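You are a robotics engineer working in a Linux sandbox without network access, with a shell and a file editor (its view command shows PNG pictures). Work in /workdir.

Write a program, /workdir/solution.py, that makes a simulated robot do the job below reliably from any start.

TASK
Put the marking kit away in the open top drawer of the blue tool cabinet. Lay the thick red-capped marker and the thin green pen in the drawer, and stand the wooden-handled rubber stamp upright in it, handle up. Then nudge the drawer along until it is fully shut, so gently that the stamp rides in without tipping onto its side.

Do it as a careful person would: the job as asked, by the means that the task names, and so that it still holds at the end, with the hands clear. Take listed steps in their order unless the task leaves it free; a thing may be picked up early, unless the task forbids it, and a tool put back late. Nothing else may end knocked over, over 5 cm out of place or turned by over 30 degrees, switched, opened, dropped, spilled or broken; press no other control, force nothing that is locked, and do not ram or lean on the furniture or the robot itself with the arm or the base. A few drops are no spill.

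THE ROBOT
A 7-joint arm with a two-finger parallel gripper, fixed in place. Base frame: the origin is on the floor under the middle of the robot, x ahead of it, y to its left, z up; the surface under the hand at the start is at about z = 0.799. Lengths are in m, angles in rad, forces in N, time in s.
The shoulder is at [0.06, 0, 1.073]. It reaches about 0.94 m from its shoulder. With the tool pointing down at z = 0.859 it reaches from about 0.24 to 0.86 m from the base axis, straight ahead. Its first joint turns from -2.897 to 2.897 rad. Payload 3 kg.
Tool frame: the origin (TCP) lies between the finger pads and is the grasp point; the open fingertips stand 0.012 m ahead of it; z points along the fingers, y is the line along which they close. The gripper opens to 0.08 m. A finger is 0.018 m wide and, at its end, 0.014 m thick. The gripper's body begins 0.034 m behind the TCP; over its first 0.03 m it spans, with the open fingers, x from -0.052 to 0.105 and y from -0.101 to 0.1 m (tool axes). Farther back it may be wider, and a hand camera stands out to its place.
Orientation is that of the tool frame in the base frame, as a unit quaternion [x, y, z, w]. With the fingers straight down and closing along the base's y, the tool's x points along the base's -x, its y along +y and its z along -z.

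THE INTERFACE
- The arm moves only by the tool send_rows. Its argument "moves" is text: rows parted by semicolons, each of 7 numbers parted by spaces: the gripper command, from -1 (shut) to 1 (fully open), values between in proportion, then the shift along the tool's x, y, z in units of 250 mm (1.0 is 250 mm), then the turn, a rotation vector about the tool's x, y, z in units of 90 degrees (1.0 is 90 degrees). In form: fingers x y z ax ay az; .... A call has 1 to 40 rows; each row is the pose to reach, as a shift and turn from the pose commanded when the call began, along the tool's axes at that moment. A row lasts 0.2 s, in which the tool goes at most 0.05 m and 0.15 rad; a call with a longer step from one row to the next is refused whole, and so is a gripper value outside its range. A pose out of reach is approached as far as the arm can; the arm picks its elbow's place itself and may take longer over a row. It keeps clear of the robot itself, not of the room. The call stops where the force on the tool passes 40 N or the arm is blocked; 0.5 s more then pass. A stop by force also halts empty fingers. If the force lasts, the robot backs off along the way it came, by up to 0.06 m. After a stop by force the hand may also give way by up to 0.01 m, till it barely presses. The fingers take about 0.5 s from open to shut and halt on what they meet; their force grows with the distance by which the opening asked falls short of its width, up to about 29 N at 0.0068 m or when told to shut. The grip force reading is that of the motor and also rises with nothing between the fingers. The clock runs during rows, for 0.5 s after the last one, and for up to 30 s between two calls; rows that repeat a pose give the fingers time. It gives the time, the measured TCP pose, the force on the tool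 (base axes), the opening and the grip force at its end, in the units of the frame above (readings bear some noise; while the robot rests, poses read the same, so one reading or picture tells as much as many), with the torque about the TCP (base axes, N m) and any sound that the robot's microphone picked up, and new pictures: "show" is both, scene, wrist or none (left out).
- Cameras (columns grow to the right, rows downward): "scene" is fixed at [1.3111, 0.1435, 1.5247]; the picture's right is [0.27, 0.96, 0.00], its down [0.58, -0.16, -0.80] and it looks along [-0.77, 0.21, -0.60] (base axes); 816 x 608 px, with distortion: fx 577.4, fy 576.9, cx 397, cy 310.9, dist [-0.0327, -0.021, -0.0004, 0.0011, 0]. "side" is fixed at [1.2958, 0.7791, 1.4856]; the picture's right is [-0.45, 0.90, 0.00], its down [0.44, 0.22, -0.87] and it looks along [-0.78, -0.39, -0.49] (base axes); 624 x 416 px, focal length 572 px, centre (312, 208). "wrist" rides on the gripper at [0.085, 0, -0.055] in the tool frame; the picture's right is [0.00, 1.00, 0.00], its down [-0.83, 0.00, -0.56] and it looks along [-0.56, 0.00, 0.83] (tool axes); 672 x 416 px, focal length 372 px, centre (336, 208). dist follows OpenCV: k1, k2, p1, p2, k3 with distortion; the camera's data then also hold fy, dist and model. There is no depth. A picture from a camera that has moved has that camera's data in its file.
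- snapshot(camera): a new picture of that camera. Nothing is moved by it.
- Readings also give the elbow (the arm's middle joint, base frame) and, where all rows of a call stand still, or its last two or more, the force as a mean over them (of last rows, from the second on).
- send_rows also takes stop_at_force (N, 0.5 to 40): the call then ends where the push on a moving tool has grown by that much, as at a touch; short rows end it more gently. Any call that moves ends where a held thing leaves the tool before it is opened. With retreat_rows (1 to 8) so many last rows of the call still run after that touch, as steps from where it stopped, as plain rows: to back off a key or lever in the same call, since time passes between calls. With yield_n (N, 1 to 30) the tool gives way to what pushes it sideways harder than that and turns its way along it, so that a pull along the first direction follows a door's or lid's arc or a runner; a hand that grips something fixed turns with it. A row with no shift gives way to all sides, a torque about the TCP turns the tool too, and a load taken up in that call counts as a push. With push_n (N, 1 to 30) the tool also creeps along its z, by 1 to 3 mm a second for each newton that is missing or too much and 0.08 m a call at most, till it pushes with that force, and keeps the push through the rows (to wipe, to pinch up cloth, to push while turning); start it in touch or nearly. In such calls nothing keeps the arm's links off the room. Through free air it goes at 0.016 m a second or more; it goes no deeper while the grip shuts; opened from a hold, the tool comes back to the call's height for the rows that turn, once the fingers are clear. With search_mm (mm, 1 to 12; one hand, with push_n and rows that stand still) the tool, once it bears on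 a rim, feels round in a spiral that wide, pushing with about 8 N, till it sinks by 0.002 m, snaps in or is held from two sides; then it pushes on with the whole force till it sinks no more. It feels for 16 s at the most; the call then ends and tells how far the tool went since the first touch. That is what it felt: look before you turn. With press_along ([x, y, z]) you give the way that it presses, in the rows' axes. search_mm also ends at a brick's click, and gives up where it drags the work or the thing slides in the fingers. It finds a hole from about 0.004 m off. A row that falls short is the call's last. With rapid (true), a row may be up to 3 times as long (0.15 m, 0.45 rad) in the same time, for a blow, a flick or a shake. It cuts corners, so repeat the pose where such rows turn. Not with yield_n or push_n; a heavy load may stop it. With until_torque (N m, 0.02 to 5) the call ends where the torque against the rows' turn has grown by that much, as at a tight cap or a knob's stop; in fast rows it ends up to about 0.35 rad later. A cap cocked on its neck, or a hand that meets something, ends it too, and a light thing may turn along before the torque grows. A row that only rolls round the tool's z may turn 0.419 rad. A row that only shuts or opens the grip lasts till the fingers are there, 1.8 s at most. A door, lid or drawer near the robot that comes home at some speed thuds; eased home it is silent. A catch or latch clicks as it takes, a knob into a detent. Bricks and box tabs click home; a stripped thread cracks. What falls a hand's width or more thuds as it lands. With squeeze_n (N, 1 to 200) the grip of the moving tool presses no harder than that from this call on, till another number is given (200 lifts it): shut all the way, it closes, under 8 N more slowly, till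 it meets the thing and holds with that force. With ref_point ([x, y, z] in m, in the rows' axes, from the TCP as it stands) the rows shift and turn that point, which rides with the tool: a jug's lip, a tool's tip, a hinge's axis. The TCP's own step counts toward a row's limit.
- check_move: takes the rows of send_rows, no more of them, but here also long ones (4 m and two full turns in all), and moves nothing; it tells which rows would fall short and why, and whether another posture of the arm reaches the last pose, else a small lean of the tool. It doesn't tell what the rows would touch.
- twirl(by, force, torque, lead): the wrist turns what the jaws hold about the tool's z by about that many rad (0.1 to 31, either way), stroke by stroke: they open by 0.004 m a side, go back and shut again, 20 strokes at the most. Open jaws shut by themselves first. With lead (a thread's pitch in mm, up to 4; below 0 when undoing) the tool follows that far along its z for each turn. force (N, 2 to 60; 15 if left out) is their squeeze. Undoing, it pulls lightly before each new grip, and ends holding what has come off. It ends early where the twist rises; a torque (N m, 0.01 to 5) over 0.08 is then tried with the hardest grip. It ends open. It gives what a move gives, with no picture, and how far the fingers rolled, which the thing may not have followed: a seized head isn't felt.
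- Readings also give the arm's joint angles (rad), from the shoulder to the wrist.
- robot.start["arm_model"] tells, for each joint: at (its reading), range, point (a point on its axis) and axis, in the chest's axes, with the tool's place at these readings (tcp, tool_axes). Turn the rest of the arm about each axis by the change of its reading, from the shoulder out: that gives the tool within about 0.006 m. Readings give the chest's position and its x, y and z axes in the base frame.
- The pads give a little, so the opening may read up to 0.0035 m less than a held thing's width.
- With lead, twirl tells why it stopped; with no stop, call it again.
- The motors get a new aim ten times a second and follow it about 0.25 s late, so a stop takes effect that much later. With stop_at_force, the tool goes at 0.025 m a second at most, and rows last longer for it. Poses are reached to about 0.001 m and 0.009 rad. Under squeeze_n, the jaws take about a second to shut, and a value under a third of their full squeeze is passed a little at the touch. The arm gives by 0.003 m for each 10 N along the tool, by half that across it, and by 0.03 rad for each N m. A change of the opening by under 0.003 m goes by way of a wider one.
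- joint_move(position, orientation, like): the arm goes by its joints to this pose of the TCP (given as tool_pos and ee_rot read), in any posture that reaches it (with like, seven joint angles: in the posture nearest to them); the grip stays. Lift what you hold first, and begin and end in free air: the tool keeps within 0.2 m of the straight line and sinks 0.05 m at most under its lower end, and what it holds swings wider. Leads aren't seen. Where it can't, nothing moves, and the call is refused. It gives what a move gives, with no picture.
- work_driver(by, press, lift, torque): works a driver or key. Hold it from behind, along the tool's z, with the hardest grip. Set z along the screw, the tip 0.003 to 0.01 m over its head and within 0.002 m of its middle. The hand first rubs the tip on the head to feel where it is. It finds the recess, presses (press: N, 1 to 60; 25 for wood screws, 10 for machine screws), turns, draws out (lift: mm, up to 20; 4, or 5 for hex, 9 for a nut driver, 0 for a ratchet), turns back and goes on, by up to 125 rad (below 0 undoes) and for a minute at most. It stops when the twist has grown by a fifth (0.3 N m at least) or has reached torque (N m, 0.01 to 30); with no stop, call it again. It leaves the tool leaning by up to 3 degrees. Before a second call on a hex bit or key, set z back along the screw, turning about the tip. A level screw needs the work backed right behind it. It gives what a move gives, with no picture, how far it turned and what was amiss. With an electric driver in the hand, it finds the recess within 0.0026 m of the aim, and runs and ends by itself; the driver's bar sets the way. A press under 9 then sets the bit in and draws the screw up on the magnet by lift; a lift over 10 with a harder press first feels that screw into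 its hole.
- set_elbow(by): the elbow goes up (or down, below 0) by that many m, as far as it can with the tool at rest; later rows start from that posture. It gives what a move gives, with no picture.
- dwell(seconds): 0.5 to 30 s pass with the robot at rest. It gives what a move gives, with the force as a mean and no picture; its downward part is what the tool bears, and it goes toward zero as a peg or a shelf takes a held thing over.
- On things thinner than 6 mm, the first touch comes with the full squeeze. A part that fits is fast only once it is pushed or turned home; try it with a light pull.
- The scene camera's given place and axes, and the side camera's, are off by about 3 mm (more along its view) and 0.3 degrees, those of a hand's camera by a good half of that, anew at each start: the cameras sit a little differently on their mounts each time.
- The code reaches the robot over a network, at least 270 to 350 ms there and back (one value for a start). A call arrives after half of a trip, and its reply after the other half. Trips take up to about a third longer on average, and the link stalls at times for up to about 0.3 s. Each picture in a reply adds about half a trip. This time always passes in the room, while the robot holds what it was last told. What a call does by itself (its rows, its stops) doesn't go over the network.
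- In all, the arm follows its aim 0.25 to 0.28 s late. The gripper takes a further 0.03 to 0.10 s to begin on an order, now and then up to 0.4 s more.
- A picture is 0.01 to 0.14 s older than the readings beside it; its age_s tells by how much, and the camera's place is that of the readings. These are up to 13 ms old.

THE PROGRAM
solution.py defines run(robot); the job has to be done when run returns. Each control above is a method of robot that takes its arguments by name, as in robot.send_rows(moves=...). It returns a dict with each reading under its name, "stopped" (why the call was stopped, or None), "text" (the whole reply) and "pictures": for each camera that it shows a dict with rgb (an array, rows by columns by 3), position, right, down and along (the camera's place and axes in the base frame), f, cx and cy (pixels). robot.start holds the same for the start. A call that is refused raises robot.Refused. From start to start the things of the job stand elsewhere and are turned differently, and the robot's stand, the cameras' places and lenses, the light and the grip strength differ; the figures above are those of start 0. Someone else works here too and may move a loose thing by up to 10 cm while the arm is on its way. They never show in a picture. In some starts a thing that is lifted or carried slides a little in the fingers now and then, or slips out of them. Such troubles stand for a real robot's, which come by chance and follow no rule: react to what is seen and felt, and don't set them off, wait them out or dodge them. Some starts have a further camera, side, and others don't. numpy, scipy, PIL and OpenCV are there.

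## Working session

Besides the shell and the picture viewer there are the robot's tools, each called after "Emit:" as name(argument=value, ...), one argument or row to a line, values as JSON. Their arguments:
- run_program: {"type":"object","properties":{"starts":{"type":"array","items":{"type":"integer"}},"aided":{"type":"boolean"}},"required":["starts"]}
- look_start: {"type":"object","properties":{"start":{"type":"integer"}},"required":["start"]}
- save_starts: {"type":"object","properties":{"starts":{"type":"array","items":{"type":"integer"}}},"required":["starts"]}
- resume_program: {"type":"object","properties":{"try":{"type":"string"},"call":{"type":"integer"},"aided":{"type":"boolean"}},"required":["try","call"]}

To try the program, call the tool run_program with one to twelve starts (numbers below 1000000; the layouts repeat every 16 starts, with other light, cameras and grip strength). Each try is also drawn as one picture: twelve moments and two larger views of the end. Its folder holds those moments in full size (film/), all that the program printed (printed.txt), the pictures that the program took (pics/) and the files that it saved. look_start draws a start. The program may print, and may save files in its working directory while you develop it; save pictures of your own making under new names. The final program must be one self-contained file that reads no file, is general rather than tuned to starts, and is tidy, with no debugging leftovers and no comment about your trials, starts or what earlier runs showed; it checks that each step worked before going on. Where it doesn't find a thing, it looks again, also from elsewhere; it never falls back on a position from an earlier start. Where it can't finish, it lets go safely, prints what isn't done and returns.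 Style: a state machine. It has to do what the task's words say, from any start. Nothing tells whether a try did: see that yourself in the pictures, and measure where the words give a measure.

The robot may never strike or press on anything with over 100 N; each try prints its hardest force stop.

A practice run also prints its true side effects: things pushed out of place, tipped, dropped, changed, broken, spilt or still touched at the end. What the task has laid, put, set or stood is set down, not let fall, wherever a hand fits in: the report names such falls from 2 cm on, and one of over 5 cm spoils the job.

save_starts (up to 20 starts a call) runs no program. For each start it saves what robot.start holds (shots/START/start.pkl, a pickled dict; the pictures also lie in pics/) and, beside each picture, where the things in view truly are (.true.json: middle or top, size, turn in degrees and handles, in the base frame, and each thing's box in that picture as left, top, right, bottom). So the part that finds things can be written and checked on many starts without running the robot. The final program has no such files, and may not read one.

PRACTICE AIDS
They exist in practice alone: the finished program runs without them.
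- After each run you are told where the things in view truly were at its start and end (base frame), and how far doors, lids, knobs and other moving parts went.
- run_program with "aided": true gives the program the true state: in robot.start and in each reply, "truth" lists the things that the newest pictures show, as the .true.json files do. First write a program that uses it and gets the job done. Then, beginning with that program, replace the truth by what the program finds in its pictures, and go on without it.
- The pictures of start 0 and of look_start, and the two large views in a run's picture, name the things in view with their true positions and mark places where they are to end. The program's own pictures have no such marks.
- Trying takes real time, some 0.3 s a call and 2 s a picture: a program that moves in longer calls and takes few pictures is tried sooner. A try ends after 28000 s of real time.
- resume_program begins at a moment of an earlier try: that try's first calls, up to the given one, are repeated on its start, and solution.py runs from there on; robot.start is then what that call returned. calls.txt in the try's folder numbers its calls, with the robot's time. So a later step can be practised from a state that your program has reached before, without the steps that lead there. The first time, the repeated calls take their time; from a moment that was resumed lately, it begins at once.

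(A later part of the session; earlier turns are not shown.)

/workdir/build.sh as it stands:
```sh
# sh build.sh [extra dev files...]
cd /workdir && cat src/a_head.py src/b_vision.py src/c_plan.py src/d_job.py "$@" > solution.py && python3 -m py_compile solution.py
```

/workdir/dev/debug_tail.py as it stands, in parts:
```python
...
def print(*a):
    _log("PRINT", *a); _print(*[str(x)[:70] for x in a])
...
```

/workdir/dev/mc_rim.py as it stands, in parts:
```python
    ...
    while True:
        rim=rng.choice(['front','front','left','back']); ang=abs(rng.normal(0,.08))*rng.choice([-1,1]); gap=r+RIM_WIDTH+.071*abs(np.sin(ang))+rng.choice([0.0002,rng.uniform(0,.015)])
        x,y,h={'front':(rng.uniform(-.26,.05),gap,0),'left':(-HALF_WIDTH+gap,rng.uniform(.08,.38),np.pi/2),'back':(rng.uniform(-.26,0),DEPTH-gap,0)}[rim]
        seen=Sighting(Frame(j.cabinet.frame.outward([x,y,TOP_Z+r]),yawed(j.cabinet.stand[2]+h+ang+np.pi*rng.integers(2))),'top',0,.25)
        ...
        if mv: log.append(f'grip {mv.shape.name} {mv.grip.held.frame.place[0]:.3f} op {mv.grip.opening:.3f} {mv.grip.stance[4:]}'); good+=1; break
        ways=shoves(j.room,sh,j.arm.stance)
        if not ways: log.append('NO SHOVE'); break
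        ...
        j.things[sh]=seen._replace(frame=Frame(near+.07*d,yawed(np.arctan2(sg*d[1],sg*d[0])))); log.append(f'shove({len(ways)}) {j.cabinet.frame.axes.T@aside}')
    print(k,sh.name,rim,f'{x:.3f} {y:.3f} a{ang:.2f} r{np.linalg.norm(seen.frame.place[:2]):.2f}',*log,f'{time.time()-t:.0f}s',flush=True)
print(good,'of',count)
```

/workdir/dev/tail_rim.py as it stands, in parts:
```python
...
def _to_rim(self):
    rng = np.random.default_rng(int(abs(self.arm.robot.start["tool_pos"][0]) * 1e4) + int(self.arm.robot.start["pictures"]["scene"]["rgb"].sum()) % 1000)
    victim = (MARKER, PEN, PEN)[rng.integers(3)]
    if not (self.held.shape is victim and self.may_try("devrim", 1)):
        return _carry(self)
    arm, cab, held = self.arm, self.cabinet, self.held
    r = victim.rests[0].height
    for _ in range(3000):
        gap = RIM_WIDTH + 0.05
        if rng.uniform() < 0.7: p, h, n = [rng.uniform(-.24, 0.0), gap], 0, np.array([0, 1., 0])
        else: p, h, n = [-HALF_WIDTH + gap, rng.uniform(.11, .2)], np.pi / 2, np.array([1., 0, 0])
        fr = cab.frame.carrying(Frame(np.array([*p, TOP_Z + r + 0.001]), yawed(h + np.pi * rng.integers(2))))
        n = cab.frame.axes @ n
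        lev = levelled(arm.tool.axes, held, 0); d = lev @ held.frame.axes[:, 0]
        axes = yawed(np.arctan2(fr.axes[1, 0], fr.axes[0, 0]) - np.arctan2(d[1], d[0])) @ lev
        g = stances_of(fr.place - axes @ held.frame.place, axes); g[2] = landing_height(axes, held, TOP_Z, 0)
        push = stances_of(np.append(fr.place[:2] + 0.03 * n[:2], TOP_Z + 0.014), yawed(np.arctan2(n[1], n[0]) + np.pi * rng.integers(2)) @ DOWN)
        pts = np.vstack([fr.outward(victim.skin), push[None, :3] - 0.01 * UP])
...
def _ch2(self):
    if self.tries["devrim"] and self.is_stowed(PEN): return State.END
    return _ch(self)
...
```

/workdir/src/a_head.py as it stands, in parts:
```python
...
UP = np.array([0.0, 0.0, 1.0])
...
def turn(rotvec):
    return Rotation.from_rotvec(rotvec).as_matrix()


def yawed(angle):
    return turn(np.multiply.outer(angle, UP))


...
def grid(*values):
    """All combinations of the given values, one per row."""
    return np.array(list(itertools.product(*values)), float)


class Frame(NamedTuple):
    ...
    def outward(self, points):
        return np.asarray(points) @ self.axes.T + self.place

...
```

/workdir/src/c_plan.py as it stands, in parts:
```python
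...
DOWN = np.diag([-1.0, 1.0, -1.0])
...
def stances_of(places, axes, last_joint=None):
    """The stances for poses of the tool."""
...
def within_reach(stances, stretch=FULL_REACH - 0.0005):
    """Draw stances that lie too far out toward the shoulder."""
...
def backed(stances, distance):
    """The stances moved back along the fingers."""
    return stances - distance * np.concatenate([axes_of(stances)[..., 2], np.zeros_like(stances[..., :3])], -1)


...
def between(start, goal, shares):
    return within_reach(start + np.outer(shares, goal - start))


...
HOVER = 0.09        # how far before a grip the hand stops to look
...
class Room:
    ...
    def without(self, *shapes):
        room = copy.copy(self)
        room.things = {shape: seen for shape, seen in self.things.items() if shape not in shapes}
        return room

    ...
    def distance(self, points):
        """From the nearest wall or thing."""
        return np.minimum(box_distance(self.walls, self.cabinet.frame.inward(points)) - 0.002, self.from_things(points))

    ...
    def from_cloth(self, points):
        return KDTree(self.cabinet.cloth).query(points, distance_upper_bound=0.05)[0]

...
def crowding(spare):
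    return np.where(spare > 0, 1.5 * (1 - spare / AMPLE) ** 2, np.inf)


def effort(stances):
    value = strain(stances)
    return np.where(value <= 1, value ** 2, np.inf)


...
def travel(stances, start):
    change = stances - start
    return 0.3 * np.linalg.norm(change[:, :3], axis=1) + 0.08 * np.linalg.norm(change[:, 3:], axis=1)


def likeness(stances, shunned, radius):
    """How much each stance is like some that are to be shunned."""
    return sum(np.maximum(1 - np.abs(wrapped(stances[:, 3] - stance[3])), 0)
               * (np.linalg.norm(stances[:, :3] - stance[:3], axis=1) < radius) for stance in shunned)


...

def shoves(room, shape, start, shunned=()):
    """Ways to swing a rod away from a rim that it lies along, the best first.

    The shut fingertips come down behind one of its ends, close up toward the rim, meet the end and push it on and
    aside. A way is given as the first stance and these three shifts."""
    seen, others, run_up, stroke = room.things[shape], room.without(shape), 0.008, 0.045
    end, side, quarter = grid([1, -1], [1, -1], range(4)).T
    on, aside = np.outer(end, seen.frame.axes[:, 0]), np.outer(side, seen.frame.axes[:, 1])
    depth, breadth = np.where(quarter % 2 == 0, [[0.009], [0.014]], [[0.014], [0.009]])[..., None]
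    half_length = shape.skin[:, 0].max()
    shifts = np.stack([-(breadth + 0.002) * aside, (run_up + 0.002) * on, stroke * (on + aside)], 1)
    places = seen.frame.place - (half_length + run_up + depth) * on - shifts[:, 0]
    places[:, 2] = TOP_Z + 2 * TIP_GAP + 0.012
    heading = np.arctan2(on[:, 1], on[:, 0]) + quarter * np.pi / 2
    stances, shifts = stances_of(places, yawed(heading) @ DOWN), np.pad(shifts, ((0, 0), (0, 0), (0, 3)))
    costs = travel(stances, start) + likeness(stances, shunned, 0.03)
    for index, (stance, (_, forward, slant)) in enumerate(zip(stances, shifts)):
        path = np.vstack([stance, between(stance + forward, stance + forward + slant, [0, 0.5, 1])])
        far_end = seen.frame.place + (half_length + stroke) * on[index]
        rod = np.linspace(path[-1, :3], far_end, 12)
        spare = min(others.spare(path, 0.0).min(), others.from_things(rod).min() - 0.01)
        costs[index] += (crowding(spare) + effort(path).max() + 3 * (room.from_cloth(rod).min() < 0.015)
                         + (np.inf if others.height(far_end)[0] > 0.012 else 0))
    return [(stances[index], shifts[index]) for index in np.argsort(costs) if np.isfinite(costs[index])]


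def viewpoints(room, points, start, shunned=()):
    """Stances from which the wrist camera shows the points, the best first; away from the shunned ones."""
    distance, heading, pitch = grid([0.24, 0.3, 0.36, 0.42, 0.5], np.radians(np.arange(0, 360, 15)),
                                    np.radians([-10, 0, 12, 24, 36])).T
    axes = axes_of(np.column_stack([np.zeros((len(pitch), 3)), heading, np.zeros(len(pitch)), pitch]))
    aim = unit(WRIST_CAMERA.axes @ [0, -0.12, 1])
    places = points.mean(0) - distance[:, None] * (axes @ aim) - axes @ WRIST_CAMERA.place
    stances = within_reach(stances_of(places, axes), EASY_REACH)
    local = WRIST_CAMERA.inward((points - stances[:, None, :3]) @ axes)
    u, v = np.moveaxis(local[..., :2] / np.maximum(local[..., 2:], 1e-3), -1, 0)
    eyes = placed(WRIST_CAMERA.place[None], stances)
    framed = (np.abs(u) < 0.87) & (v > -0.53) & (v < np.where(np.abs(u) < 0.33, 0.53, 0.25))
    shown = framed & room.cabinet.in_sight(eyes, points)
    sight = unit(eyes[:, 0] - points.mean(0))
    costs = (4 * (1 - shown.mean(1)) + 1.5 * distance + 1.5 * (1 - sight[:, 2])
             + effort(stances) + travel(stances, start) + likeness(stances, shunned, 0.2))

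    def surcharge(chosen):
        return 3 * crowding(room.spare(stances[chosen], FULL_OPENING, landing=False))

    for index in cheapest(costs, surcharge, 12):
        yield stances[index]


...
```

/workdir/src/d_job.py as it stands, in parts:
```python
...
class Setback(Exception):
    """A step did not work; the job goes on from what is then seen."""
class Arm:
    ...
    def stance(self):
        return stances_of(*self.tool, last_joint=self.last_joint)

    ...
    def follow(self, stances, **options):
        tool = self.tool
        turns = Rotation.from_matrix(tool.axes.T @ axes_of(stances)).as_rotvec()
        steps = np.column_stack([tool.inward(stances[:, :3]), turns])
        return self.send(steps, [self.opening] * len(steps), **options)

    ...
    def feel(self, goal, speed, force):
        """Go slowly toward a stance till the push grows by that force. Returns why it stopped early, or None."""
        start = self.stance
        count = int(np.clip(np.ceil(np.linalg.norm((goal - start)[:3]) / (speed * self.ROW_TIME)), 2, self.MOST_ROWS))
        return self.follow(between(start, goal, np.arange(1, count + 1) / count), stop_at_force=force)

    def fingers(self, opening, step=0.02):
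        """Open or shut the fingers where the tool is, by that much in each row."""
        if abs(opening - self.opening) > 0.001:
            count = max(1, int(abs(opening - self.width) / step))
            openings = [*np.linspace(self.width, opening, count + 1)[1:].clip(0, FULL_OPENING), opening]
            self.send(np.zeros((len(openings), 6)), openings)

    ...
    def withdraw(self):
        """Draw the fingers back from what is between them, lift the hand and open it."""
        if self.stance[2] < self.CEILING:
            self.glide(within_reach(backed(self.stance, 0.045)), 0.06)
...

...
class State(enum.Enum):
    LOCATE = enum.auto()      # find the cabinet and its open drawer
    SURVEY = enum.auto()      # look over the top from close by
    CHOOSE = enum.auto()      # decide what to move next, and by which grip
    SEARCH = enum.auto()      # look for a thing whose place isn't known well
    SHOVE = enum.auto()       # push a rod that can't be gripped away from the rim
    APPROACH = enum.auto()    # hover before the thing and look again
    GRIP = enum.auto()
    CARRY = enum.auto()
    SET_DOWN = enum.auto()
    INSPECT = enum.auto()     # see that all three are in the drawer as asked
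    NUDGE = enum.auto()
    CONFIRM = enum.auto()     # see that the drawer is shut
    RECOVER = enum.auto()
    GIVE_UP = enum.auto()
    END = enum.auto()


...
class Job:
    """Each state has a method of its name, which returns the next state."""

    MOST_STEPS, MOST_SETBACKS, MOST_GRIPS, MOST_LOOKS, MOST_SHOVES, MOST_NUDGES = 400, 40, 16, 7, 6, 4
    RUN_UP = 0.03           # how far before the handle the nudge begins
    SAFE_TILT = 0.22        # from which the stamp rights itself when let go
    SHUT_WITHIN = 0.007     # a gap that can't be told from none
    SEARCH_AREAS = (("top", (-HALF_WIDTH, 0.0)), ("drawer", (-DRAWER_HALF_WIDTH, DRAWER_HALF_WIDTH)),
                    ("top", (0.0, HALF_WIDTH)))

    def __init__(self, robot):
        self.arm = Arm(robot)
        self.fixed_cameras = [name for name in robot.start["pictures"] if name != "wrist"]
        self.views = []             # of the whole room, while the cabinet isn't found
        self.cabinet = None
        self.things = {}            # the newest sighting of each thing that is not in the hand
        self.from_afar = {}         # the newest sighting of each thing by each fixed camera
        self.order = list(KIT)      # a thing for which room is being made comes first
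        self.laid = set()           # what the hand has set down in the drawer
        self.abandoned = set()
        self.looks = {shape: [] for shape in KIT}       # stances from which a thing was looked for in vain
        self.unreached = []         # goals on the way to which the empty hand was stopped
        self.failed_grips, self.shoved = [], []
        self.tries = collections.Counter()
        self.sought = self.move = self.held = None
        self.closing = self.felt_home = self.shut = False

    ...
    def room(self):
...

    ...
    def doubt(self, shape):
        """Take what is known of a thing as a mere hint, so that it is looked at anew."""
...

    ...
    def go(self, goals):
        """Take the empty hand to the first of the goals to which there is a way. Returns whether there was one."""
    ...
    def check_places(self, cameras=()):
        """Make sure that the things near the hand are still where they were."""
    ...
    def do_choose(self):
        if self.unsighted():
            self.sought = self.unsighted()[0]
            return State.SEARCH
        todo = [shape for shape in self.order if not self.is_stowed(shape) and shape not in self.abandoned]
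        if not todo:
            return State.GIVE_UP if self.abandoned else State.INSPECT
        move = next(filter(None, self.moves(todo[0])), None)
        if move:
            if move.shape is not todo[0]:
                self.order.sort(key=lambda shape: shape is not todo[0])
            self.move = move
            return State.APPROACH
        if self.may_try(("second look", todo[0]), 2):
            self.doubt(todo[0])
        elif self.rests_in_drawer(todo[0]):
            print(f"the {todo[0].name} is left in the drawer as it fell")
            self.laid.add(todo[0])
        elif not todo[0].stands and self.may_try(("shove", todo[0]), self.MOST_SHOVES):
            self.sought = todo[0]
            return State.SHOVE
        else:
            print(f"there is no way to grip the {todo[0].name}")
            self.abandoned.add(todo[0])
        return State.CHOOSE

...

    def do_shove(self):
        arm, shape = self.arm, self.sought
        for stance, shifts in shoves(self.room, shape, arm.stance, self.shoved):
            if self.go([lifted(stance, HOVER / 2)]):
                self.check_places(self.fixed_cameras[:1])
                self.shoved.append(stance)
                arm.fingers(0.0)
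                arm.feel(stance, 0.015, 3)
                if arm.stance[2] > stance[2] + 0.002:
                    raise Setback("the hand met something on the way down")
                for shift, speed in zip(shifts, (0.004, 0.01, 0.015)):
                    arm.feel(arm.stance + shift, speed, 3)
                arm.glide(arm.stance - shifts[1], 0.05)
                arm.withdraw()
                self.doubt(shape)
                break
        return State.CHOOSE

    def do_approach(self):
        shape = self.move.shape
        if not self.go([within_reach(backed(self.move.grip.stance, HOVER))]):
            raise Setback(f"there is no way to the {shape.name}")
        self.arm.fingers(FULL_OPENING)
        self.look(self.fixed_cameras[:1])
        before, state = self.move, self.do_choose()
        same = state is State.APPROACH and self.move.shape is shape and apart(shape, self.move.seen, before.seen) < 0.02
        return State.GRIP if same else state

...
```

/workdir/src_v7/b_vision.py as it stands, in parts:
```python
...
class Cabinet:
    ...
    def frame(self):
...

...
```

Emit:
run_program(
  starts=[9,2,4,6],
  aided=true,
)

```text
start 9: the program ran to its end; ended at 507 s after 188 calls; force stops 0; side effects: none; picture: runs/025_start9/film.png
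truly, at the start (base frame, m): marker pen middle [0.284, 0.753, 0.969], turned -84.0 degrees; top tool cabinet drawer inside top [0.4, 0.349, 0.799], turned 0.0 degrees; pen middle [0.334, 0.518, 0.965], turned -165.0 degrees; rubber stamp middle [0.247, 0.894, 0.999], turned -36.0 degrees; top tool cabinet drawer middle [0.4, 0.249, 0.841], slid to 0.36 (shut 0.0, open 0.375)
truly, at the end (base frame, m): marker pen middle [0.548, 0.377, 0.808], turned -90.0 degrees; top tool cabinet drawer inside top [0.4, 0.349, 0.799], turned 0.0 degrees; pen middle [0.159, 0.51, 0.965], turned -168.0 degrees; rubber stamp middle [0.397, 0.318, 0.838], turned 89.0 degrees; top tool cabinet drawer middle [0.4, 0.249, 0.841], slid to 0.36 (shut 0.0, open 0.375); polishing cloth middle [0.431, 0.72, 0.961]; lab beaker middle [0.691, 0.61, 1.007], turned 90.0 degrees
truly, parts that move: top tool cabinet drawer slides from 0 (shut) to 375 (open) mm: 360 at the start, 360 to 360 on the way, 360 at the end; second tool cabinet drawer slides from 0 (shut) to 375 (open) mm: 0 at the start, 0 to 0 on the way, 0 at the end; third tool cabinet drawer slides from 0 (shut) to 375 (open) mm: 0 at the start, 0 to 0 on the way, 0 at the end
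carry: the marker is no longer in the fingers
there is no way to grip the pen
carry: the move was stopped in row 34: the held thing left the tool; t
Not done: the pen is not put away; the drawer is not shut.

start 2: the program ran to its end; ended at 304 s after 118 calls; force stops 0; side effects: none; picture: runs/025_start2/film.png
truly, at the start (base frame, m): marker pen middle [0.292, 0.614, 0.969], turned -105.0 degrees; top tool cabinet drawer inside top [0.4, 0.349, 0.799], turned 0.0 degrees; pen middle [0.093, 0.627, 0.965], turned -84.0 degrees; rubber stamp middle [0.29, 0.846, 0.999], turned -91.0 degrees; top tool cabinet drawer middle [0.4, 0.249, 0.841], slid to 0.36 (shut 0.0, open 0.375)
truly, at the end (base frame, m): marker pen middle [0.55, 0.346, 0.807], turned -90.0 degrees; top tool cabinet drawer inside top [0.4, 0.349, 0.799], turned 0.0 degrees; pen middle [0.251, 0.403, 0.804], turned -90.0 degrees; rubber stamp middle [0.29, 0.846, 0.999], turned -91.0 degrees; top tool cabinet drawer middle [0.4, 0.249, 0.841], slid to 0.36 (shut 0.0, open 0.375); second tool cabinet drawer middle [0.4, 0.609, 0.694], slid to 0.0 (shut 0.0, open 0.375); polishing cloth middle [0.43, 0.72, 0.961]
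truly, parts that move: top tool cabinet drawer slides from 0 (shut) to 375 (open) mm: 360 at the start, 360 to 360 on the way, 360 at the end; second tool cabinet drawer slides from 0 (shut) to 375 (open) mm: 0 at the start, 0 to 0 on the way, 0 at the end; third tool cabinet drawer slides from 0 (shut) to 375 (open) mm: 0 at the start, 0 to 0 on the way, 0 at the end
Not done: the stamp is not put away; the drawer is not shut.

start 4: the program ran to its end; ended at 541 s after 195 calls; force stops 0; side effects: none; picture: runs/025_start4/film.png
truly, at the start (base frame, m): marker pen middle [0.745, 0.213, 0.969], turned -119.0 degrees; top tool cabinet drawer inside top [0.53, -0.177, 0.799], turned -45.0 degrees; pen middle [0.624, 0.152, 0.965], turned -67.0 degrees; rubber stamp middle [0.537, 0.239, 0.999], turned 56.0 degrees; top tool cabinet drawer middle [0.459, -0.248, 0.841], slid to 0.36 (shut 0.0, open 0.375)
truly, at the end (base frame, m): marker pen middle [0.612, -0.307, 0.808], turned -135.0 degrees; top tool cabinet drawer inside top [0.53, -0.177, 0.799], turned -45.0 degrees; pen middle [0.616, -0.04, 0.964], turned -54.0 degrees; rubber stamp middle [0.507, -0.2, 0.838], turned 44.0 degrees; top tool cabinet drawer middle [0.459, -0.248, 0.841], slid to 0.36 (shut 0.0, open 0.375); lab beaker middle [0.903, -0.129, 1.007], turned 45.0 degrees; polishing cloth middle [0.813, 0.063, 0.961]
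truly, parts that move: top tool cabinet drawer slides from 0 (shut) to 375 (open) mm: 360 at the start, 360 to 360 on the way, 360 at the end; second tool cabinet drawer slides from 0 (shut) to 375 (open) mm: 0 at the start, 0 to 0 on the way, 0 at the end
there is no way to grip the pen
Not done: the pen is not put away; the drawer is not shut.

start 6: the program ran to its end; ended at 326 s after 124 calls; force stops 0; side effects: none; picture: runs/025_start6/film.png
truly, at the start (base frame, m): marker pen middle [0.197, 0.64, 0.969], turned -72.0 degrees; top tool cabinet drawer inside top [0.45, 0.399, 0.799], turned 0.0 degrees; pen middle [0.177, 0.814, 0.965], turned -92.0 degrees; rubber stamp middle [0.238, 0.871, 0.999], turned -177.0 degrees; top tool cabinet drawer middle [0.45, 0.299, 0.841], slid to 0.36 (shut 0.0, open 0.375)
truly, at the end (base frame, m): marker pen middle [0.603, 0.462, 0.807], turned -89.0 degrees; top tool cabinet drawer inside top [0.45, 0.399, 0.799], turned 0.0 degrees; pen middle [0.278, 0.375, 0.804], turned 60.0 degrees; rubber stamp middle [0.238, 0.871, 0.999], turned -177.0 degrees; top tool cabinet drawer middle [0.45, 0.299, 0.841], slid to 0.36 (shut 0.0, open 0.375); second tool cabinet drawer middle [0.45, 0.659, 0.694], slid to 0.0 (shut 0.0, open 0.375); polishing cloth middle [0.481, 0.77, 0.961]; lab beaker middle [0.618, 0.66, 1.007], turned 90.0 degrees
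truly, parts that move: top tool cabinet drawer slides from 0 (shut) to 375 (open) mm: 360 at the start, 360 to 360 on the way, 360 at the end; second tool cabinet drawer slides from 0 (shut) to 375 (open) mm: 0 at the start, 0 to 0 on the way, 0 at the end; third tool cabinet drawer slides from 0 (shut) to 375 (open) mm: 0 at the start, 0 to 0 on the way, 0 at the end
Not done: the stamp is not put away; the drawer is not shut.
```

```bash
cd /workdir && cat > dev/shv.py <<'E'
import sys,glob,re
for d in sorted(glob.glob(f'/workdir/runs/{int(sys.argv[1]):03d}_start*')):
    L=open(d+'/debug.txt').read().split('\n'); print('==',d[14:]); on=False; who=None; sh=False
    for l in L:
        if l.startswith('DEV RIM'): on=True; who=l.split()[2]; print(l)
        if l.startswith('DEV no'): print(l)
        if not on: continue
        if l[:1].isupper(): sh=l.startswith('SHOVE')
        if l.startswith(('SHOVE','PRINT')) or (l.startswith('GRIP') and who in l): print(l[:90])
        if l.startswith('   sees '+who+' True top'): print('    ',l[19:].replace(who,''))
        if sh and l.startswith('   send') and 'stop_at' in l and len(sys.argv)>2: print(re.sub(r'\] [\d.]+ [\d.]+ \[.*\] \{.*\}',']',l)[:110])
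E
python3 dev/shv.py 25 v | awk '!(/^     / && seen[$0]++)' | head -120
```

```text
== 025_start2
DEV RIM marker [-0.169  0.058]
      top 0 [0.2337 0.5038 0.969 ] 0 0.24 [0.96 1.  ] err 1mm tilt 54
      top 0 [0.234  0.5036 0.969 ] 0 0.24 [0.96 1.  ] err 1mm tilt 54
      top 0 [0.2339 0.5037 0.969 ] 0 0.24 [0.97 1.  ] err 1mm tilt 54
SHOVE #40 
      top 0 [0.2329 0.5037 0.969 ] 0 0.16 [0.97 0.88] err 0mm tilt 54
   send #46 128.5 16 [0.3184, 0.5198, 0.9726] [0.1, 0.0, -0.6] None
   send #47 132.5 20 [0.3191, 0.5093, 0.973] [1.2, 0.8, -1.0] stopped in row 16: the force on the tool changed
   send #48 134.6 5 [0.3112, 0.5094, 0.9731] [-0.3, 0.0, 0.2] stopped in row 5: the force on the tool changed 
   send #49 138.9 22 [0.2788, 0.541, 0.9722] [1.5, 0.0, -0.6] stopped in row 17: the force on the tool changed
      top 0 [0.2037 0.5105 0.969 ] 6 0.24 [0.97 1.  ] err 1mm tilt 54
SHOVE #57 
      top 0 [0.2046 0.5109 0.969 ] 7 0.16 [0.96 0.88] err 0mm tilt 54
   send #63 171.3 16 [0.2864, 0.5359, 0.9727] [0.6, 1.0, 0.6] None
   send #64 176.3 21 [0.2879, 0.5196, 0.9732] [0.2, 0.7, 0.9] None
   send #65 178.2 5 [0.2782, 0.5187, 0.9729] [0.7, -0.2, 0.2] None
   send #66 183.5 22 [0.2279, 0.5589, 0.9735] [-0.7, 0.2, 0.0] None
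      top 0 [0.1587 0.5178 0.969 ] 13 0.25 [0.97 1.  ] err 1mm tilt 54
      top 0 [0.1587 0.5178 0.969 ] 13 0.17 [0.97 1.  ] err 1mm tilt 54
GRIP #77 marker>drawer0
      top 0 [0.1586 0.5183 0.969 ] 13 0.14 [0.94 1.  ] err 1mm tilt 54
      top 0 [0.1586 0.5183 0.969 ] 13 0.14 [0.95 0.75] err 1mm tilt 54
PRINT Not done: the stamp is not put away; the drawer is not shut.
== 025_start4
DEV RIM pen [-0.138  0.058]
     p 0 [0.5427 0.0269 0.965 ] -47 0.24 [0.96 1.  ] err 1mm tilt 54
     p 0 [0.5425 0.0269 0.965 ] -47 0.24 [0.96 1.  ] err 1mm tilt 54
     p 0 [0.5428 0.0272 0.965 ] -47 0.24 [0.96 1.  ] err 1mm tilt 54
SHOVE #65 
     p 0 [0.5453 0.0268 0.965 ] -47 0.15 [0.9 0.9] err 3mm tilt 54
   send #71 188.2 15 [0.4865, 0.1026, 0.9737] [-0.1, -0.5, 0.2] None
   send #72 191.8 14 [0.4784, 0.0949, 0.9741] [0.2, 0.8, 0.8] None
   send #73 193.6 5 [0.4832, 0.0897, 0.9742] [0.0, 0.2, 0.2] stopped in row 5: the force on the tool changed b
   send #74 198.9 22 [0.5468, 0.0875, 0.9738] [-0.2, -0.1, -0.6] None
     p 0 [0.553  0.0182 0.965 ] -48 0.24 [0.97 1.  ] err 2mm tilt 54
SHOVE #82 
     p 0 [0.553  0.0182 0.965 ] -48 0.24 [0.97 0.42] err 2mm tilt 54
   send #88 236.1 16 [0.5064, 0.0951, 0.9728] [0.3, 0.5, 0.7] None
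   send #89 241.2 21 [0.4948, 0.0849, 0.9736] [0.8, -0.3, 0.1] None
   send #90 242.4 6 [0.4949, 0.0846, 0.9734] [0.9, 0.9, 0.1] stopped in row 2: the force on the tool changed b
   send #91 247.6 22 [0.5584, 0.0807, 0.9737] [-0.1, -0.1, -0.3] None
     p 0 [0.5613 0.0116 0.965 ] -50 0.24 [0.96 1.  ] err 2mm tilt 54
SHOVE #100 
     p 0 [0.5616 0.0105 0.965 ] -50 0.19 [0.96 0.93] err 3mm tilt 54
   send #106 290.6 15 [0.5174, 0.0902, 0.9746] [-0.4, 0.4, 0.8] None
   send #107 295.6 21 [0.5051, 0.0796, 0.9746] [-0.2, 0.9, -0.3] None
   send #108 297.4 5 [0.5119, 0.072, 0.9744] [-0.6, 0.3, 0.2] None
   send #109 302.7 22 [0.5751, 0.0663, 0.9747] [1.2, 0.1, 0.1] None
     p 0 [ 0.5783 -0.003   0.965 ] -52 0.24 [0.95 1.  ] err 1mm tilt 54
SHOVE #117 
     p 0 [ 0.5792 -0.0036  0.965 ] -51 0.15 [0.95 0.9 ] err 2mm tilt 54
   send #124 345.8 16 [0.5302, 0.0768, 0.9738] [-0.6, -0.7, 0.0] None
   send #125 349.4 14 [0.5212, 0.0701, 0.9738] [0.7, 0.4, 0.6] None
   send #126 351.2 5 [0.5278, 0.0625, 0.9741] [-0.2, -0.8, 0.4] None
   send #127 356.5 22 [0.5908, 0.0553, 0.9732] [0.6, 0.4, -0.5] None
     p 0 [ 0.5898 -0.0133  0.965 ] -53 0.24 [0.97 1.  ] err 2mm tilt 54
SHOVE #135 
     p 0 [ 0.5914 -0.0146  0.965 ] -53 0.19 [0.95 0.93] err 4mm tilt 54
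   send #141 394.8 15 [0.5492, 0.0667, 0.9745] [0.5, 0.6, -0.3] None
   send #142 399.8 21 [0.5363, 0.0574, 0.974] [0.0, -0.5, 0.4] None
   send #143 401.7 5 [0.5426, 0.0489, 0.974] [0.0, 0.3, 0.6] None
   send #144 406.9 22 [0.6052, 0.0404, 0.9741] [-0.3, -1.0, -0.3] None
     p 0 [ 0.6075 -0.0294  0.965 ] -53 0.24 [0.95 1.  ] err 3mm tilt 54
SHOVE #152 
     p 0 [ 0.6079 -0.0291  0.965 ] -53 0.15 [0.95 0.9 ] err 3mm tilt 54
   send #159 449.2 16 [0.561, 0.0521, 0.9734] [-0.8, 0.1, 0.5] None
   send #160 452.8 14 [0.5522, 0.0456, 0.973] [-0.2, 0.7, -0.6] None
   send #161 454.7 5 [0.5583, 0.0375, 0.9734] [0.1, 1.2, 0.3] None
   send #162 459.9 22 [0.6209, 0.0283, 0.974] [0.2, 0.0, -0.2] None
     p 0 [ 0.6164 -0.039   0.965 ] -53 0.24 [0.96 1.  ] err 1mm tilt 54
PRINT there is no way to grip the pen
PRINT Not done: the pen is not put away; the drawer is not shut.
== 025_start6
DEV RIM marker [-0.185  0.058]
      top 0 [0.2702 0.5569 0.969 ] 1 0.24 [0.94 1.  ] err 4mm tilt 54
      top 0 [0.2699 0.5567 0.969 ] 1 0.24 [0.94 1.  ] err 3mm tilt 54
      top 0 [0.2698 0.5567 0.969 ] 1 0.24 [0.92 1.  ] err 3mm tilt 54
SHOVE #42 
      top 0 [0.2698 0.5567 0.969 ] 1 0.24 [0.92 0.68] err 3mm tilt 54
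   send #48 128.8 16 [0.3609, 0.5688, 0.975] [0.1, 0.2, 0.2] None
   send #49 132.5 14 [0.3612, 0.5581, 0.9752] [-0.3, -0.9, 0.8] None
   send #50 134.4 5 [0.3509, 0.558, 0.9748] [0.1, 0.3, -0.9] None
   send #51 139.7 22 [0.3054, 0.6011, 0.9754] [-0.1, 0.0, 0.3] None
      top 0 [0.2453 0.5625 0.969 ] 7 0.25 [0.95 1.  ] err 2mm tilt 54
SHOVE #59 
      top 0 [0.2453 0.5625 0.969 ] 7 0.25 [0.9  0.44] err 2mm tilt 54
   send #64 175.1 15 [0.3273, 0.5892, 0.9743] [0.1, 0.2, -0.9] None
   send #65 180.2 21 [0.3291, 0.5727, 0.9744] [0.4, -0.5, 0.5] None
   send #66 182.3 6 [0.3198, 0.5714, 0.9751] [-0.3, 0.0, 0.0] None
   send #67 187.7 22 [0.2691, 0.6108, 0.9744] [-0.2, -0.3, 0.7] None
      top 0 [0.2079 0.5672 0.969 ] 12 0.24 [0.97 0.59] err 2mm tilt 54
      top 0 [0.2079 0.5672 0.969 ] 12 0.24 [0.95 0.67] err 2mm tilt 54
GRIP #79 marker>drawer0
      top 0 [0.2079 0.5672 0.969 ] 12 0.24 [0.93 0.7 ] err 2mm tilt 54
      top 0 [0.2079 0.5672 0.969 ] 12 0.24 [0.92 0.71] err 2mm tilt 54
PRINT Not done: the stamp is not put away; the drawer is not shut.
== 025_start9
DEV RIM pen [-0.185  0.058]
     p 0 [0.2185 0.5028 0.965 ] -178 0.24 [0.97 1.  ] err 2mm tilt 179
     p 0 [0.218  0.5035 0.965 ] -178 0.24 [0.97 1.  ] err 3mm tilt 179
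     p 0 [0.2185 0.5034 0.965 ] -178 0.24 [0.97 1.  ] err 3mm tilt 179
SHOVE #87 
     p 0 [0.2145 0.5033 0.965 ] -178 0.19 [0.97 0.93] err 3mm tilt 179
   send #93 236.1 16 [0.3063, 0.5217, 0.9737] [-1.0, -0.1, 0.6] None
   send #94 240.3 20 [0.3076, 0.5096, 0.9737] [0.8, 1.2, 0.5] stopped in row 17: the force on the tool changed
   send #95 241.8 5 [0.3047, 0.5095, 0.9735] [-0.7, 0.2, 0.3] stopped in row 3: the force on the tool changed 
   send #96 247.0 22 [0.2587, 0.5529, 0.974] [0.6, -0.2, 0.8] None
     p 0 [0.2125 0.5044 0.965 ] -177 0.24 [0.97 1.  ] err 2mm tilt 179
SHOVE #104 
     p 0 [0.2096 0.5036 0.965 ] -177 0.15 [0.95 0.89] err 3mm tilt 179
   send #110 284.9 15 [0.3042, 0.5207, 0.9742] [0.4, 0.6, -0.2] None
   send #111 288.5 14 [0.3047, 0.5093, 0.9741] [0.6, 0.6, 0.1] None
   send #112 290.5 6 [0.2945, 0.5087, 0.9751] [-0.2, 0.4, 0.8] None
   send #113 295.8 22 [0.2475, 0.5508, 0.9744] [-0.3, -0.5, -0.4] None
     p 0 [0.1935 0.5036 0.965 ] -174 0.24 [0.97 1.  ] err 1mm tilt 179
SHOVE #121 
     p 0 [0.1935 0.5036 0.965 ] -174 0.24 [0.94 0.43] err 1mm tilt 179
   send #127 334.2 16 [0.2794, 0.5286, 0.974] [0.4, -0.6, 0.4] None
   send #128 339.2 21 [0.2804, 0.5125, 0.9743] [-0.3, 0.1, 0.2] None
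```

```bash
cd /workdir && python3 - <<'E'
import re
p='src/c_plan.py'; s=open(p).read()
a=s.index('def shoves('); b=s.index('def viewpoints(')
new='''def strokes(room, shape, start, shunned=()):
    """Ways to roll a rod away from a rim under the shut fingertips, as first and last stances; the best first.

    The tips are tilted so that they clear the rim. The rod goes half as far as they do, and stays under them."""
    seen, others, tilt, margin = room.things[shape], room.without(shape), 0.3, 0.004
    radius, own = shape.rests[0].height, seen.frame.outward(shape.skin)
    for side in (1, -1):
        away = side * seen.frame.axes[:, 1]
        now, then = (np.minimum(others.distance(own + shift * away), 0.04).mean() for shift in (0, 0.004))
        if then <= now:
            continue
        along, quarter = grid([0, 0.02, -0.02, 0.04, -0.04], range(4)).T
        tilted = turn(tilt * np.cross(UP, away))
        axes = tilted @ yawed(np.arctan2(away[1], away[0]) + quarter * np.pi / 2) @ DOWN
        rolled = 2 * (np.where(quarter % 2, 0.014, 0.009) - margin)
        tips = np.outer(along, seen.frame.axes[:, 0]) + tilted @ (radius * UP) - np.outer(rolled / 2, tilted @ away)
        firsts = stances_of(seen.frame.place + tips - 0.012 * axes[..., 2], axes)
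        lasts = firsts + np.outer(rolled, [*(away + tilted @ away), 0, 0, 0])
        spare = np.minimum.reduce([others.spare(backed(firsts, 0.012), 0.0), others.spare(lasts, 0.0),
                                   others.distance(own + rolled[:, None, None] * away).min(1)])
        costs = (8 * np.abs(along) - 60 * rolled + crowding(spare) + effort(firsts) + effort(lasts)
                 + 3 * (room.from_cloth(lasts[:, :3]) < 0.03) + travel(firsts, start) + likeness(firsts, shunned, 0.015))
        yield from ((firsts[index], lasts[index]) for index in np.argsort(costs) if np.isfinite(costs[index]))


'''
s=s[:a]+new+s[b:]
open(p,'w').write(s)
p='src/d_job.py'; s=open(p).read()
a=s.index('    def do_shove('); b=s.index('    def do_approach(')
new='''    def do_roll(self):
        arm, shape = self.arm, self.sought
        for first, last in strokes(self.room, shape, arm.stance, self.rolls):
            if self.go([within_reach(backed(first, HOVER / 2))]):
                self.check_places(self.fixed_cameras[:1])
                self.rolls.append(first)
                arm.fingers(0.0)
                arm.feel(backed(first, 0.008), 0.02, 5)
                arm.feel(backed(first, -0.004), 0.004, 3)
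                if abs(arm.stance[2] - first[2]) > 0.005:
                    raise Setback(f"the fingertips did not come down on the {shape.name}")
                arm.follow(between(arm.stance, arm.stance + last - first, np.linspace(0, 1, 25)), push_n=4)
                arm.withdraw()
                self.doubt(shape)
                break
        return State.CHOOSE

'''
s=s[:a]+new+s[b:]
s=s.replace("    SHOVE = enum.auto()       # push a rod that can't be gripped away from the rim","    ROLL = enum.auto()        # roll a rod that can't be gripped away from the rim")
s=s.replace('("shove", todo[0]), self.MOST_SHOVES','("rolls", todo[0]), self.MOST_ROLLS').replace("State.SHOVE","State.ROLL").replace("MOST_SHOVES","MOST_ROLLS").replace("self.shoved","self.rolls")
open(p,'w').write(s)
E
sed -i "s/SHOVE/ROLL/g; s/'stop_at' in l/('stop_at' in l or 'push_n' in l)/" dev/shv.py
python3 - <<'E'
p='/workdir/dev/mc_rim.py'; s=open(p).read()
a=s.index("        ways=shoves"); b=s.index("    print(k,sh.name")
s=s[:a]+'''        ways=list(strokes(j.room,sh,j.arm.stance))
        if not ways: log.append('NO ROLL'); break
        f,l=ways[0]; d=(l-f)[:3]*[.5,.5,0]; fr=j.things[sh].frame
        j.things[sh]=seen._replace(frame=Frame(fr.place+d,fr.axes)); log.append(f'roll({len(ways)}) {j.cabinet.frame.axes.T@d*1000}')
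'''+s[b:]
s=s.replace("['front','front','left','back']","['front','left']").replace("rng.uniform(.08,.38)","rng.uniform(.08,.3)")
open(p,'w').write(s)
E
sed -i 's/    if self.tries\["devrim"\] and self.is_stowed(PEN): return State.END/    if self.tries["devrim"] and self.is_stowed(self.victim): return State.END/; s/    arm, cab, held = self.arm, self.cabinet, self.held/    arm, cab, held = self.arm, self.cabinet, self.held; self.victim = victim/' dev/tail_rim.py
sh build.sh dev/debug_tail.py dev/tail_rim.py; (OMP_NUM_THREADS=1 timeout 560 python3 dev/mc_rim.py 0 24 > dev/mc_a.txt 2>&1 &) ; sleep 30; cat dev/mc_a.txt
```

```text
0 pen left -0.326 0.281 a-0.01 r0.75 roll(12) [19.55 -0.21  0.  ] grip pen -0.036 op 0.055 [0.07 0.73] 8s
1 marker left -0.318 0.173 a-0.07 r0.65 roll(15) [19.51 -1.28  0.  ] grip marker 0.003 op 0.029 [-0.  0.] 8s
2 pen front -0.074 0.017 a-0.04 r0.60 roll(18) [ 0.82 19.54  0.  ] grip pen 0.000 op 0.022 [-0.  0.] 12s
3 pen front -0.231 0.036 a-0.20 r0.66 grip pen 0.047 op 0.022 [-0.   -0.15] 0s
```

Emit:
run_program(
  starts=[9,2,4],
  aided=true,
)

```text
start 9: the program ran to its end; ended at 151 s after 67 calls; force stops 0; side effects: none; picture: runs/026_start9/film.png
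truly, at the start (base frame, m): marker pen middle [0.284, 0.753, 0.969], turned -84.0 degrees; top tool cabinet drawer inside top [0.4, 0.349, 0.799], turned 0.0 degrees; pen middle [0.334, 0.518, 0.965], turned -165.0 degrees; rubber stamp middle [0.247, 0.894, 0.999], turned -36.0 degrees; top tool cabinet drawer middle [0.4, 0.249, 0.841], slid to 0.36 (shut 0.0, open 0.375)
truly, at the end (base frame, m): marker pen middle [0.547, 0.38, 0.808], turned -90.0 degrees; top tool cabinet drawer inside top [0.4, 0.349, 0.799], turned 0.0 degrees; pen middle [0.249, 0.349, 0.805], turned -105.0 degrees; rubber stamp middle [0.247, 0.894, 0.999], turned -36.0 degrees; top tool cabinet drawer middle [0.4, 0.249, 0.841], slid to 0.36 (shut 0.0, open 0.375); second tool cabinet drawer middle [0.4, 0.609, 0.694], slid to 0.0 (shut 0.0, open 0.375); polishing cloth middle [0.431, 0.72, 0.961]
truly, parts that move: top tool cabinet drawer slides from 0 (shut) to 375 (open) mm: 360 at the start, 360 to 360 on the way, 360 at the end; second tool cabinet drawer slides from 0 (shut) to 375 (open) mm: 0 at the start, 0 to 0 on the way, 0 at the end; third tool cabinet drawer slides from 0 (shut) to 375 (open) mm: 0 at the start, 0 to 0 on the way, 0 at the end
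carry: the pen is no longer in the fingers
Not done: the stamp is not put away; the drawer is not shut.

start 2: the program ran to its end; ended at 206 s after 76 calls; force stops 0; side effects: none; picture: runs/026_start2/film.png
truly, at the start (base frame, m): marker pen middle [0.292, 0.614, 0.969], turned -105.0 degrees; top tool cabinet drawer inside top [0.4, 0.349, 0.799], turned 0.0 degrees; pen middle [0.093, 0.627, 0.965], turned -84.0 degrees; rubber stamp middle [0.29, 0.846, 0.999], turned -91.0 degrees; top tool cabinet drawer middle [0.4, 0.249, 0.841], slid to 0.36 (shut 0.0, open 0.375)
truly, at the end (base frame, m): marker pen middle [0.555, 0.349, 0.808], turned -91.0 degrees; top tool cabinet drawer inside top [0.4, 0.349, 0.799], turned 0.0 degrees; pen middle [0.093, 0.627, 0.965], turned -84.0 degrees; rubber stamp middle [0.29, 0.846, 0.999], turned -91.0 degrees; top tool cabinet drawer middle [0.4, 0.249, 0.841], slid to 0.36 (shut 0.0, open 0.375); lab beaker middle [0.63, 0.654, 1.007], turned 90.0 degrees; second tool cabinet drawer middle [0.4, 0.609, 0.694], slid to 0.0 (shut 0.0, open 0.375); polishing cloth middle [0.43, 0.72, 0.961]
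truly, parts that move: top tool cabinet drawer slides from 0 (shut) to 375 (open) mm: 360 at the start, 360 to 360 on the way, 360 at the end; second tool cabinet drawer slides from 0 (shut) to 375 (open) mm: 0 at the start, 0 to 0 on the way, 0 at the end; third tool cabinet drawer slides from 0 (shut) to 375 (open) mm: 0 at the start, 0 to 0 on the way, 0 at the end
Not done: the pen is not put away; the stamp is not put away; the draw

start 4: the program ran to its end; ended at 239 s after 95 calls; force stops 0; side effects: none; picture: runs/026_start4/film.png
truly, at the start (base frame, m): marker pen middle [0.745, 0.213, 0.969], turned -119.0 degrees; top tool cabinet drawer inside top [0.53, -0.177, 0.799], turned -45.0 degrees; pen middle [0.624, 0.152, 0.965], turned -67.0 degrees; rubber stamp middle [0.537, 0.239, 0.999], turned 56.0 degrees; top tool cabinet drawer middle [0.459, -0.248, 0.841], slid to 0.36 (shut 0.0, open 0.375)
truly, at the end (base frame, m): marker pen middle [0.612, -0.307, 0.808], turned -135.0 degrees; top tool cabinet drawer inside top [0.53, -0.177, 0.799], turned -45.0 degrees; pen middle [0.549, -0.243, 0.805], turned 49.0 degrees; rubber stamp middle [0.537, 0.239, 0.999], turned 56.0 degrees; top tool cabinet drawer middle [0.459, -0.248, 0.841], slid to 0.36 (shut 0.0, open 0.375); second tool cabinet drawer middle [0.713, 0.006, 0.694], slid to 0.0 (shut 0.0, open 0.375); lab beaker middle [0.903, -0.129, 1.007], turned 45.0 degrees; polishing cloth middle [0.813, 0.063, 0.961]
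truly, parts that move: top tool cabinet drawer slides from 0 (shut) to 375 (open) mm: 360 at the start, 360 to 360 on the way, 360 at the end; second tool cabinet drawer slides from 0 (shut) to 375 (open) mm: 0 at the start, 0 to 0 on the way, 0 at the end
roll: the pen is not where it was
Not done: the stamp is not put away; the drawer is not shut.
```

```bash
cd /workdir && python3 dev/shv.py 26 v | awk '!(/^     / && seen[$0]++)' | head -80; cat dev/mc_a.txt | tail -21; grep -A14 '^GRIP.*pen' runs/026_start9/debug.txt | grep -v 'sees\|cabinet' | cut -c1-150 | sed -e 's/\[[-0-9., ]*\] {/{/' | head -30
```

```text
== 026_start2
DEV RIM marker [-0.169  0.058]
      top 0 [0.2328 0.5037 0.969 ] 0 0.24 [0.97 1.  ] err 1mm tilt 54
      top 0 [0.2327 0.5037 0.969 ] 0 0.24 [0.96 1.  ] err 1mm tilt 54
      top 0 [0.2327 0.5036 0.969 ] 0 0.24 [0.96 1.  ] err 1mm tilt 54
ROLL #40 
      top 0 [0.2307 0.5031 0.969 ] 0 0.13 [0.98 1.  ] err 2mm tilt 54
   send #46 129.4 10 [0.2333, 0.5024, 1.0] [-1.1, -0.8, -1.2] None
   send #47 133.3 16 [0.233, 0.5002, 0.9918] [1.0, 0.3, 1.1] stopped in row 15: the force on the tool changed 
   send #48 139.2 25 [0.2326, 0.5391, 0.986] [0.1, 0.3, 4.1] None
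      top 0 [0.2315 0.5226 0.969 ] 1 0.24 [0.97 1.  ] err 1mm tilt 72
      top 0 [0.2305 0.5231 0.969 ] 1 0.18 [0.97 0.99] err 2mm tilt 72
GRIP #58 marker>drawer0
      top 0 [0.2305 0.5231 0.969 ] 1 0.18 [0.98 0.74] err 2mm tilt 72
      top 0 [0.2305 0.5231 0.969 ] 1 0.18 [0.98 0.71] err 2mm tilt 72
PRINT Not done: the pen is not put away; the stamp is not put away; the drawer is not shut
== 026_start4
DEV RIM pen [-0.138  0.058]
     p 0 [0.5426 0.0267 0.965 ] -47 0.24 [0.97 1.  ] err 1mm tilt 54
     p 0 [0.5433 0.0272 0.965 ] -47 0.24 [0.97 1.  ] err 1mm tilt 54
     p 0 [0.5427 0.0269 0.965 ] -47 0.24 [0.96 1.  ] err 1mm tilt 54
ROLL #66 
     p 0 [ 0.6008 -0.0034  0.965 ] -47 0.17 [0.95 1.  ] err 2mm tilt 54
PRINT roll: the pen is not where it was
     p 0 [ 0.6011 -0.003   0.965 ] -47 0.25 [0.96 1.  ] err 2mm tilt 54
     p 0 [ 0.6011 -0.003   0.965 ] -47 0.18 [0.95 1.  ] err 2mm tilt 54
GRIP #77 pen>drawer0
     p 0 [ 0.6011 -0.003   0.965 ] -47 0.14 [0.95 1.  ] err 2mm tilt 54
     p 0 [ 0.6008 -0.0034  0.965 ] -47 0.11 [0.96 0.95] err 2mm tilt 54
PRINT Not done: the stamp is not put away; the drawer is not shut.
== 026_start9
4 pen left -0.325 0.163 a0.01 r0.58 NO ROLL 9s
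5 pen left -0.315 0.164 a-0.11 r0.85 roll(8) [19.44 -2.07  0.  ] grip pen 0.010 op 0.022 [-0.   -0.29] 4s
6 marker left -0.313 0.219 a0.14 r0.77 roll(6) [9.68 1.38 0.  ] grip marker -0.045 op 0.029 [-0.  0.] 5s
7 pen left -0.322 0.272 a0.02 r0.78 roll(11) [19.55  0.47  0.  ] grip pen 0.000 op 0.022 [-0.  0.] 7s
8 pen front 0.010 0.021 a-0.11 r0.65 roll(10) [ 2.09 19.44  0.  ] grip pen 0.012 op 0.022 [-0.  0.] 13s
9 marker left -0.310 0.281 a-0.02 r0.77 roll(12) [19.55 -0.38  0.  ] grip marker -0.003 op 0.029 [-0.  0.] 5s
10 pen left -0.321 0.110 a0.06 r0.56 roll(15) [19.52  1.13  0.  ] grip pen 0.000 op 0.022 [-0.  0.] 10s
11 marker front -0.214 0.025 a0.11 r0.69 roll(18) [-2.12 19.44  0.  ] grip marker 0.046 op 0.029 [-0.  0.] 9s
12 pen front -0.152 0.019 a-0.08 r0.61 roll(15) [ 1.63 19.48  0.  ] grip pen 0.042 op 0.022 [-0.  0.] 11s
13 pen left -0.306 0.288 a-0.25 r0.77 grip pen 0.047 op 0.022 [-0.   -0.15] 0s
14 marker left -0.305 0.201 a-0.08 r0.75 grip marker 0.043 op 0.065 [-0.12 -0.29] 2s
15 pen left -0.322 0.112 a-0.06 r0.80 roll(7) [19.51 -1.22  0.  ] grip pen -0.000 op 0.022 [-0.   -0.15] 5s
16 pen left -0.323 0.085 a0.05 r0.57 roll(15) [19.53  0.99  0.  ] grip pen 0.000 op 0.022 [-0.  0.] 10s
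17 pen left -0.320 0.165 a-0.03 r0.65 roll(15) [19.55 -0.53  0.  ] grip pen 0.000 op 0.022 [-0.  0.] 9s
18 pen front 0.041 0.020 a0.09 r0.67 roll(11) [-1.77 19.47  0.  ] grip pen 0.024 op 0.022 [-0.  0.] 13s
19 pen front -0.164 0.019 a-0.08 r0.68 roll(17) [ 1.55 19.49  0.  ] grip pen 0.048 op 0.022 [-0.  0.] 12s
20 pen front -0.133 0.020 a0.10 r0.55 roll(15) [-1.88 19.46  0.  ] grip pen 0.048 op 0.022 [-0.  0.] 12s
21 marker left -0.313 0.296 a-0.12 r0.98 NO ROLL 0s
22 pen front -0.118 0.020 a0.10 r0.65 roll(15) [-1.88 19.46  0.  ] grip pen 0.042 op 0.022 [-0.  0.] 12s
23 marker left -0.322 0.268 a-0.02 r0.78 roll(11) [19.55 -0.34  0.  ] grip marker 0.045 op 0.029 [-0.  0.] 8s
22 of 24
GRIP #29 pen>drawer0
   grip [ 0.378  0.527  0.973  0.25  -0.     0.   ] 0.022 [0.048 0.    0.008]
   send #30 77.2 3 [0.3791, 0.5274, 1.0632] [0.4, 0.3, -0.2] 0.0217 0.1 {} None
   send #31 79.2 6 [0.3777, 0.5268, 1.0182] [1.1, -1.1, 0.4] 0.0217 0.0 {} None
   send #34 84.0 10 [0.3781, 0.527, 0.9812] [-0.3, 0.6, 0.1] 0.0217 0.0 {'stop_at_force': 5} None
   send #36 88.6 17 [0.3784, 0.5276, 0.9722] [-0.4, -0.2, 0.3] 0.0217 0.0 {'stop_at_force': 3} stop
   send #37 90.7 5 [0.3784, 0.5277, 0.9723] [0.4, -0.7, 0.3] 0.0111 38.4 {} None
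--
GRIP #49 pen>drawer0
   grip [ 0.388  0.528  0.973  0.235 -0.     0.   ] 0.022 [ 0.048 -0.     0.008]
   send #50 112.3 3 [0.3881, 0.5275, 1.0636] [0.8, -0.9, -0.3] 0.0219 0.0 {} None
   send #51 114.4 6 [0.3891, 0.5285, 1.0181] [0.0, 0.5, -0.5] 0.0219 0.1 {} None
   send #54 119.3 10 [0.3874, 0.5291, 0.9809] [0.3, 0.8, -0.7] 0.0219 0.1 {'stop_at_force': 5} None
   send #56 123.6 17 [0.3881, 0.5287, 0.9723] [-0.4, 0.2, 0.5] 0.0219 0.0 {'stop_at_force': 3} stoppe
   send #57 125.7 5 [0.388, 0.5287, 0.9723] [-0.3, -0.5, 0.6] 0.0088 43.0 {} None
```

```bash
cd /workdir && grep -A22 '^GRIP #29' runs/026_start9/debug.txt | grep -v 'sees\|cabinet' | sed -e 's/\[[-0-9., ]*\] {/{/' | cut -c1-150 | tail -6; sed -i 's/victim = (MARKER, PEN, PEN)\[rng.integers(3)\]/victim = PEN/; s/rng.uniform() < 0.7/rng.uniform() < 0.6/' dev/tail_rim.py; sh build.sh dev/debug_tail.py dev/tail_rim.py
```

```text
PRINT carry: the pen is no longer in the fingers
RECOVER #39 
   send #40 96.2 4 [0.3779, 0.5274, 1.0144] [0.1, 0.1, 0.3] 0.0399 0.0 {} None
   send #41 98.4 7 [0.3776, 0.5278, 1.06] [-0.2, -0.4, 0.2] 0.0399 0.1 {} None
   send #42 100.4 6 [0.3776, 0.5279, 1.1196] [0.3, 0.6, -0.3] 0.0399 0.1 {} None
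   send #43 102.3 3 [0.3776, 0.5279, 1.1194] [-0.5, 0.9, 0.0] 0.0801 0.2 {} None
```

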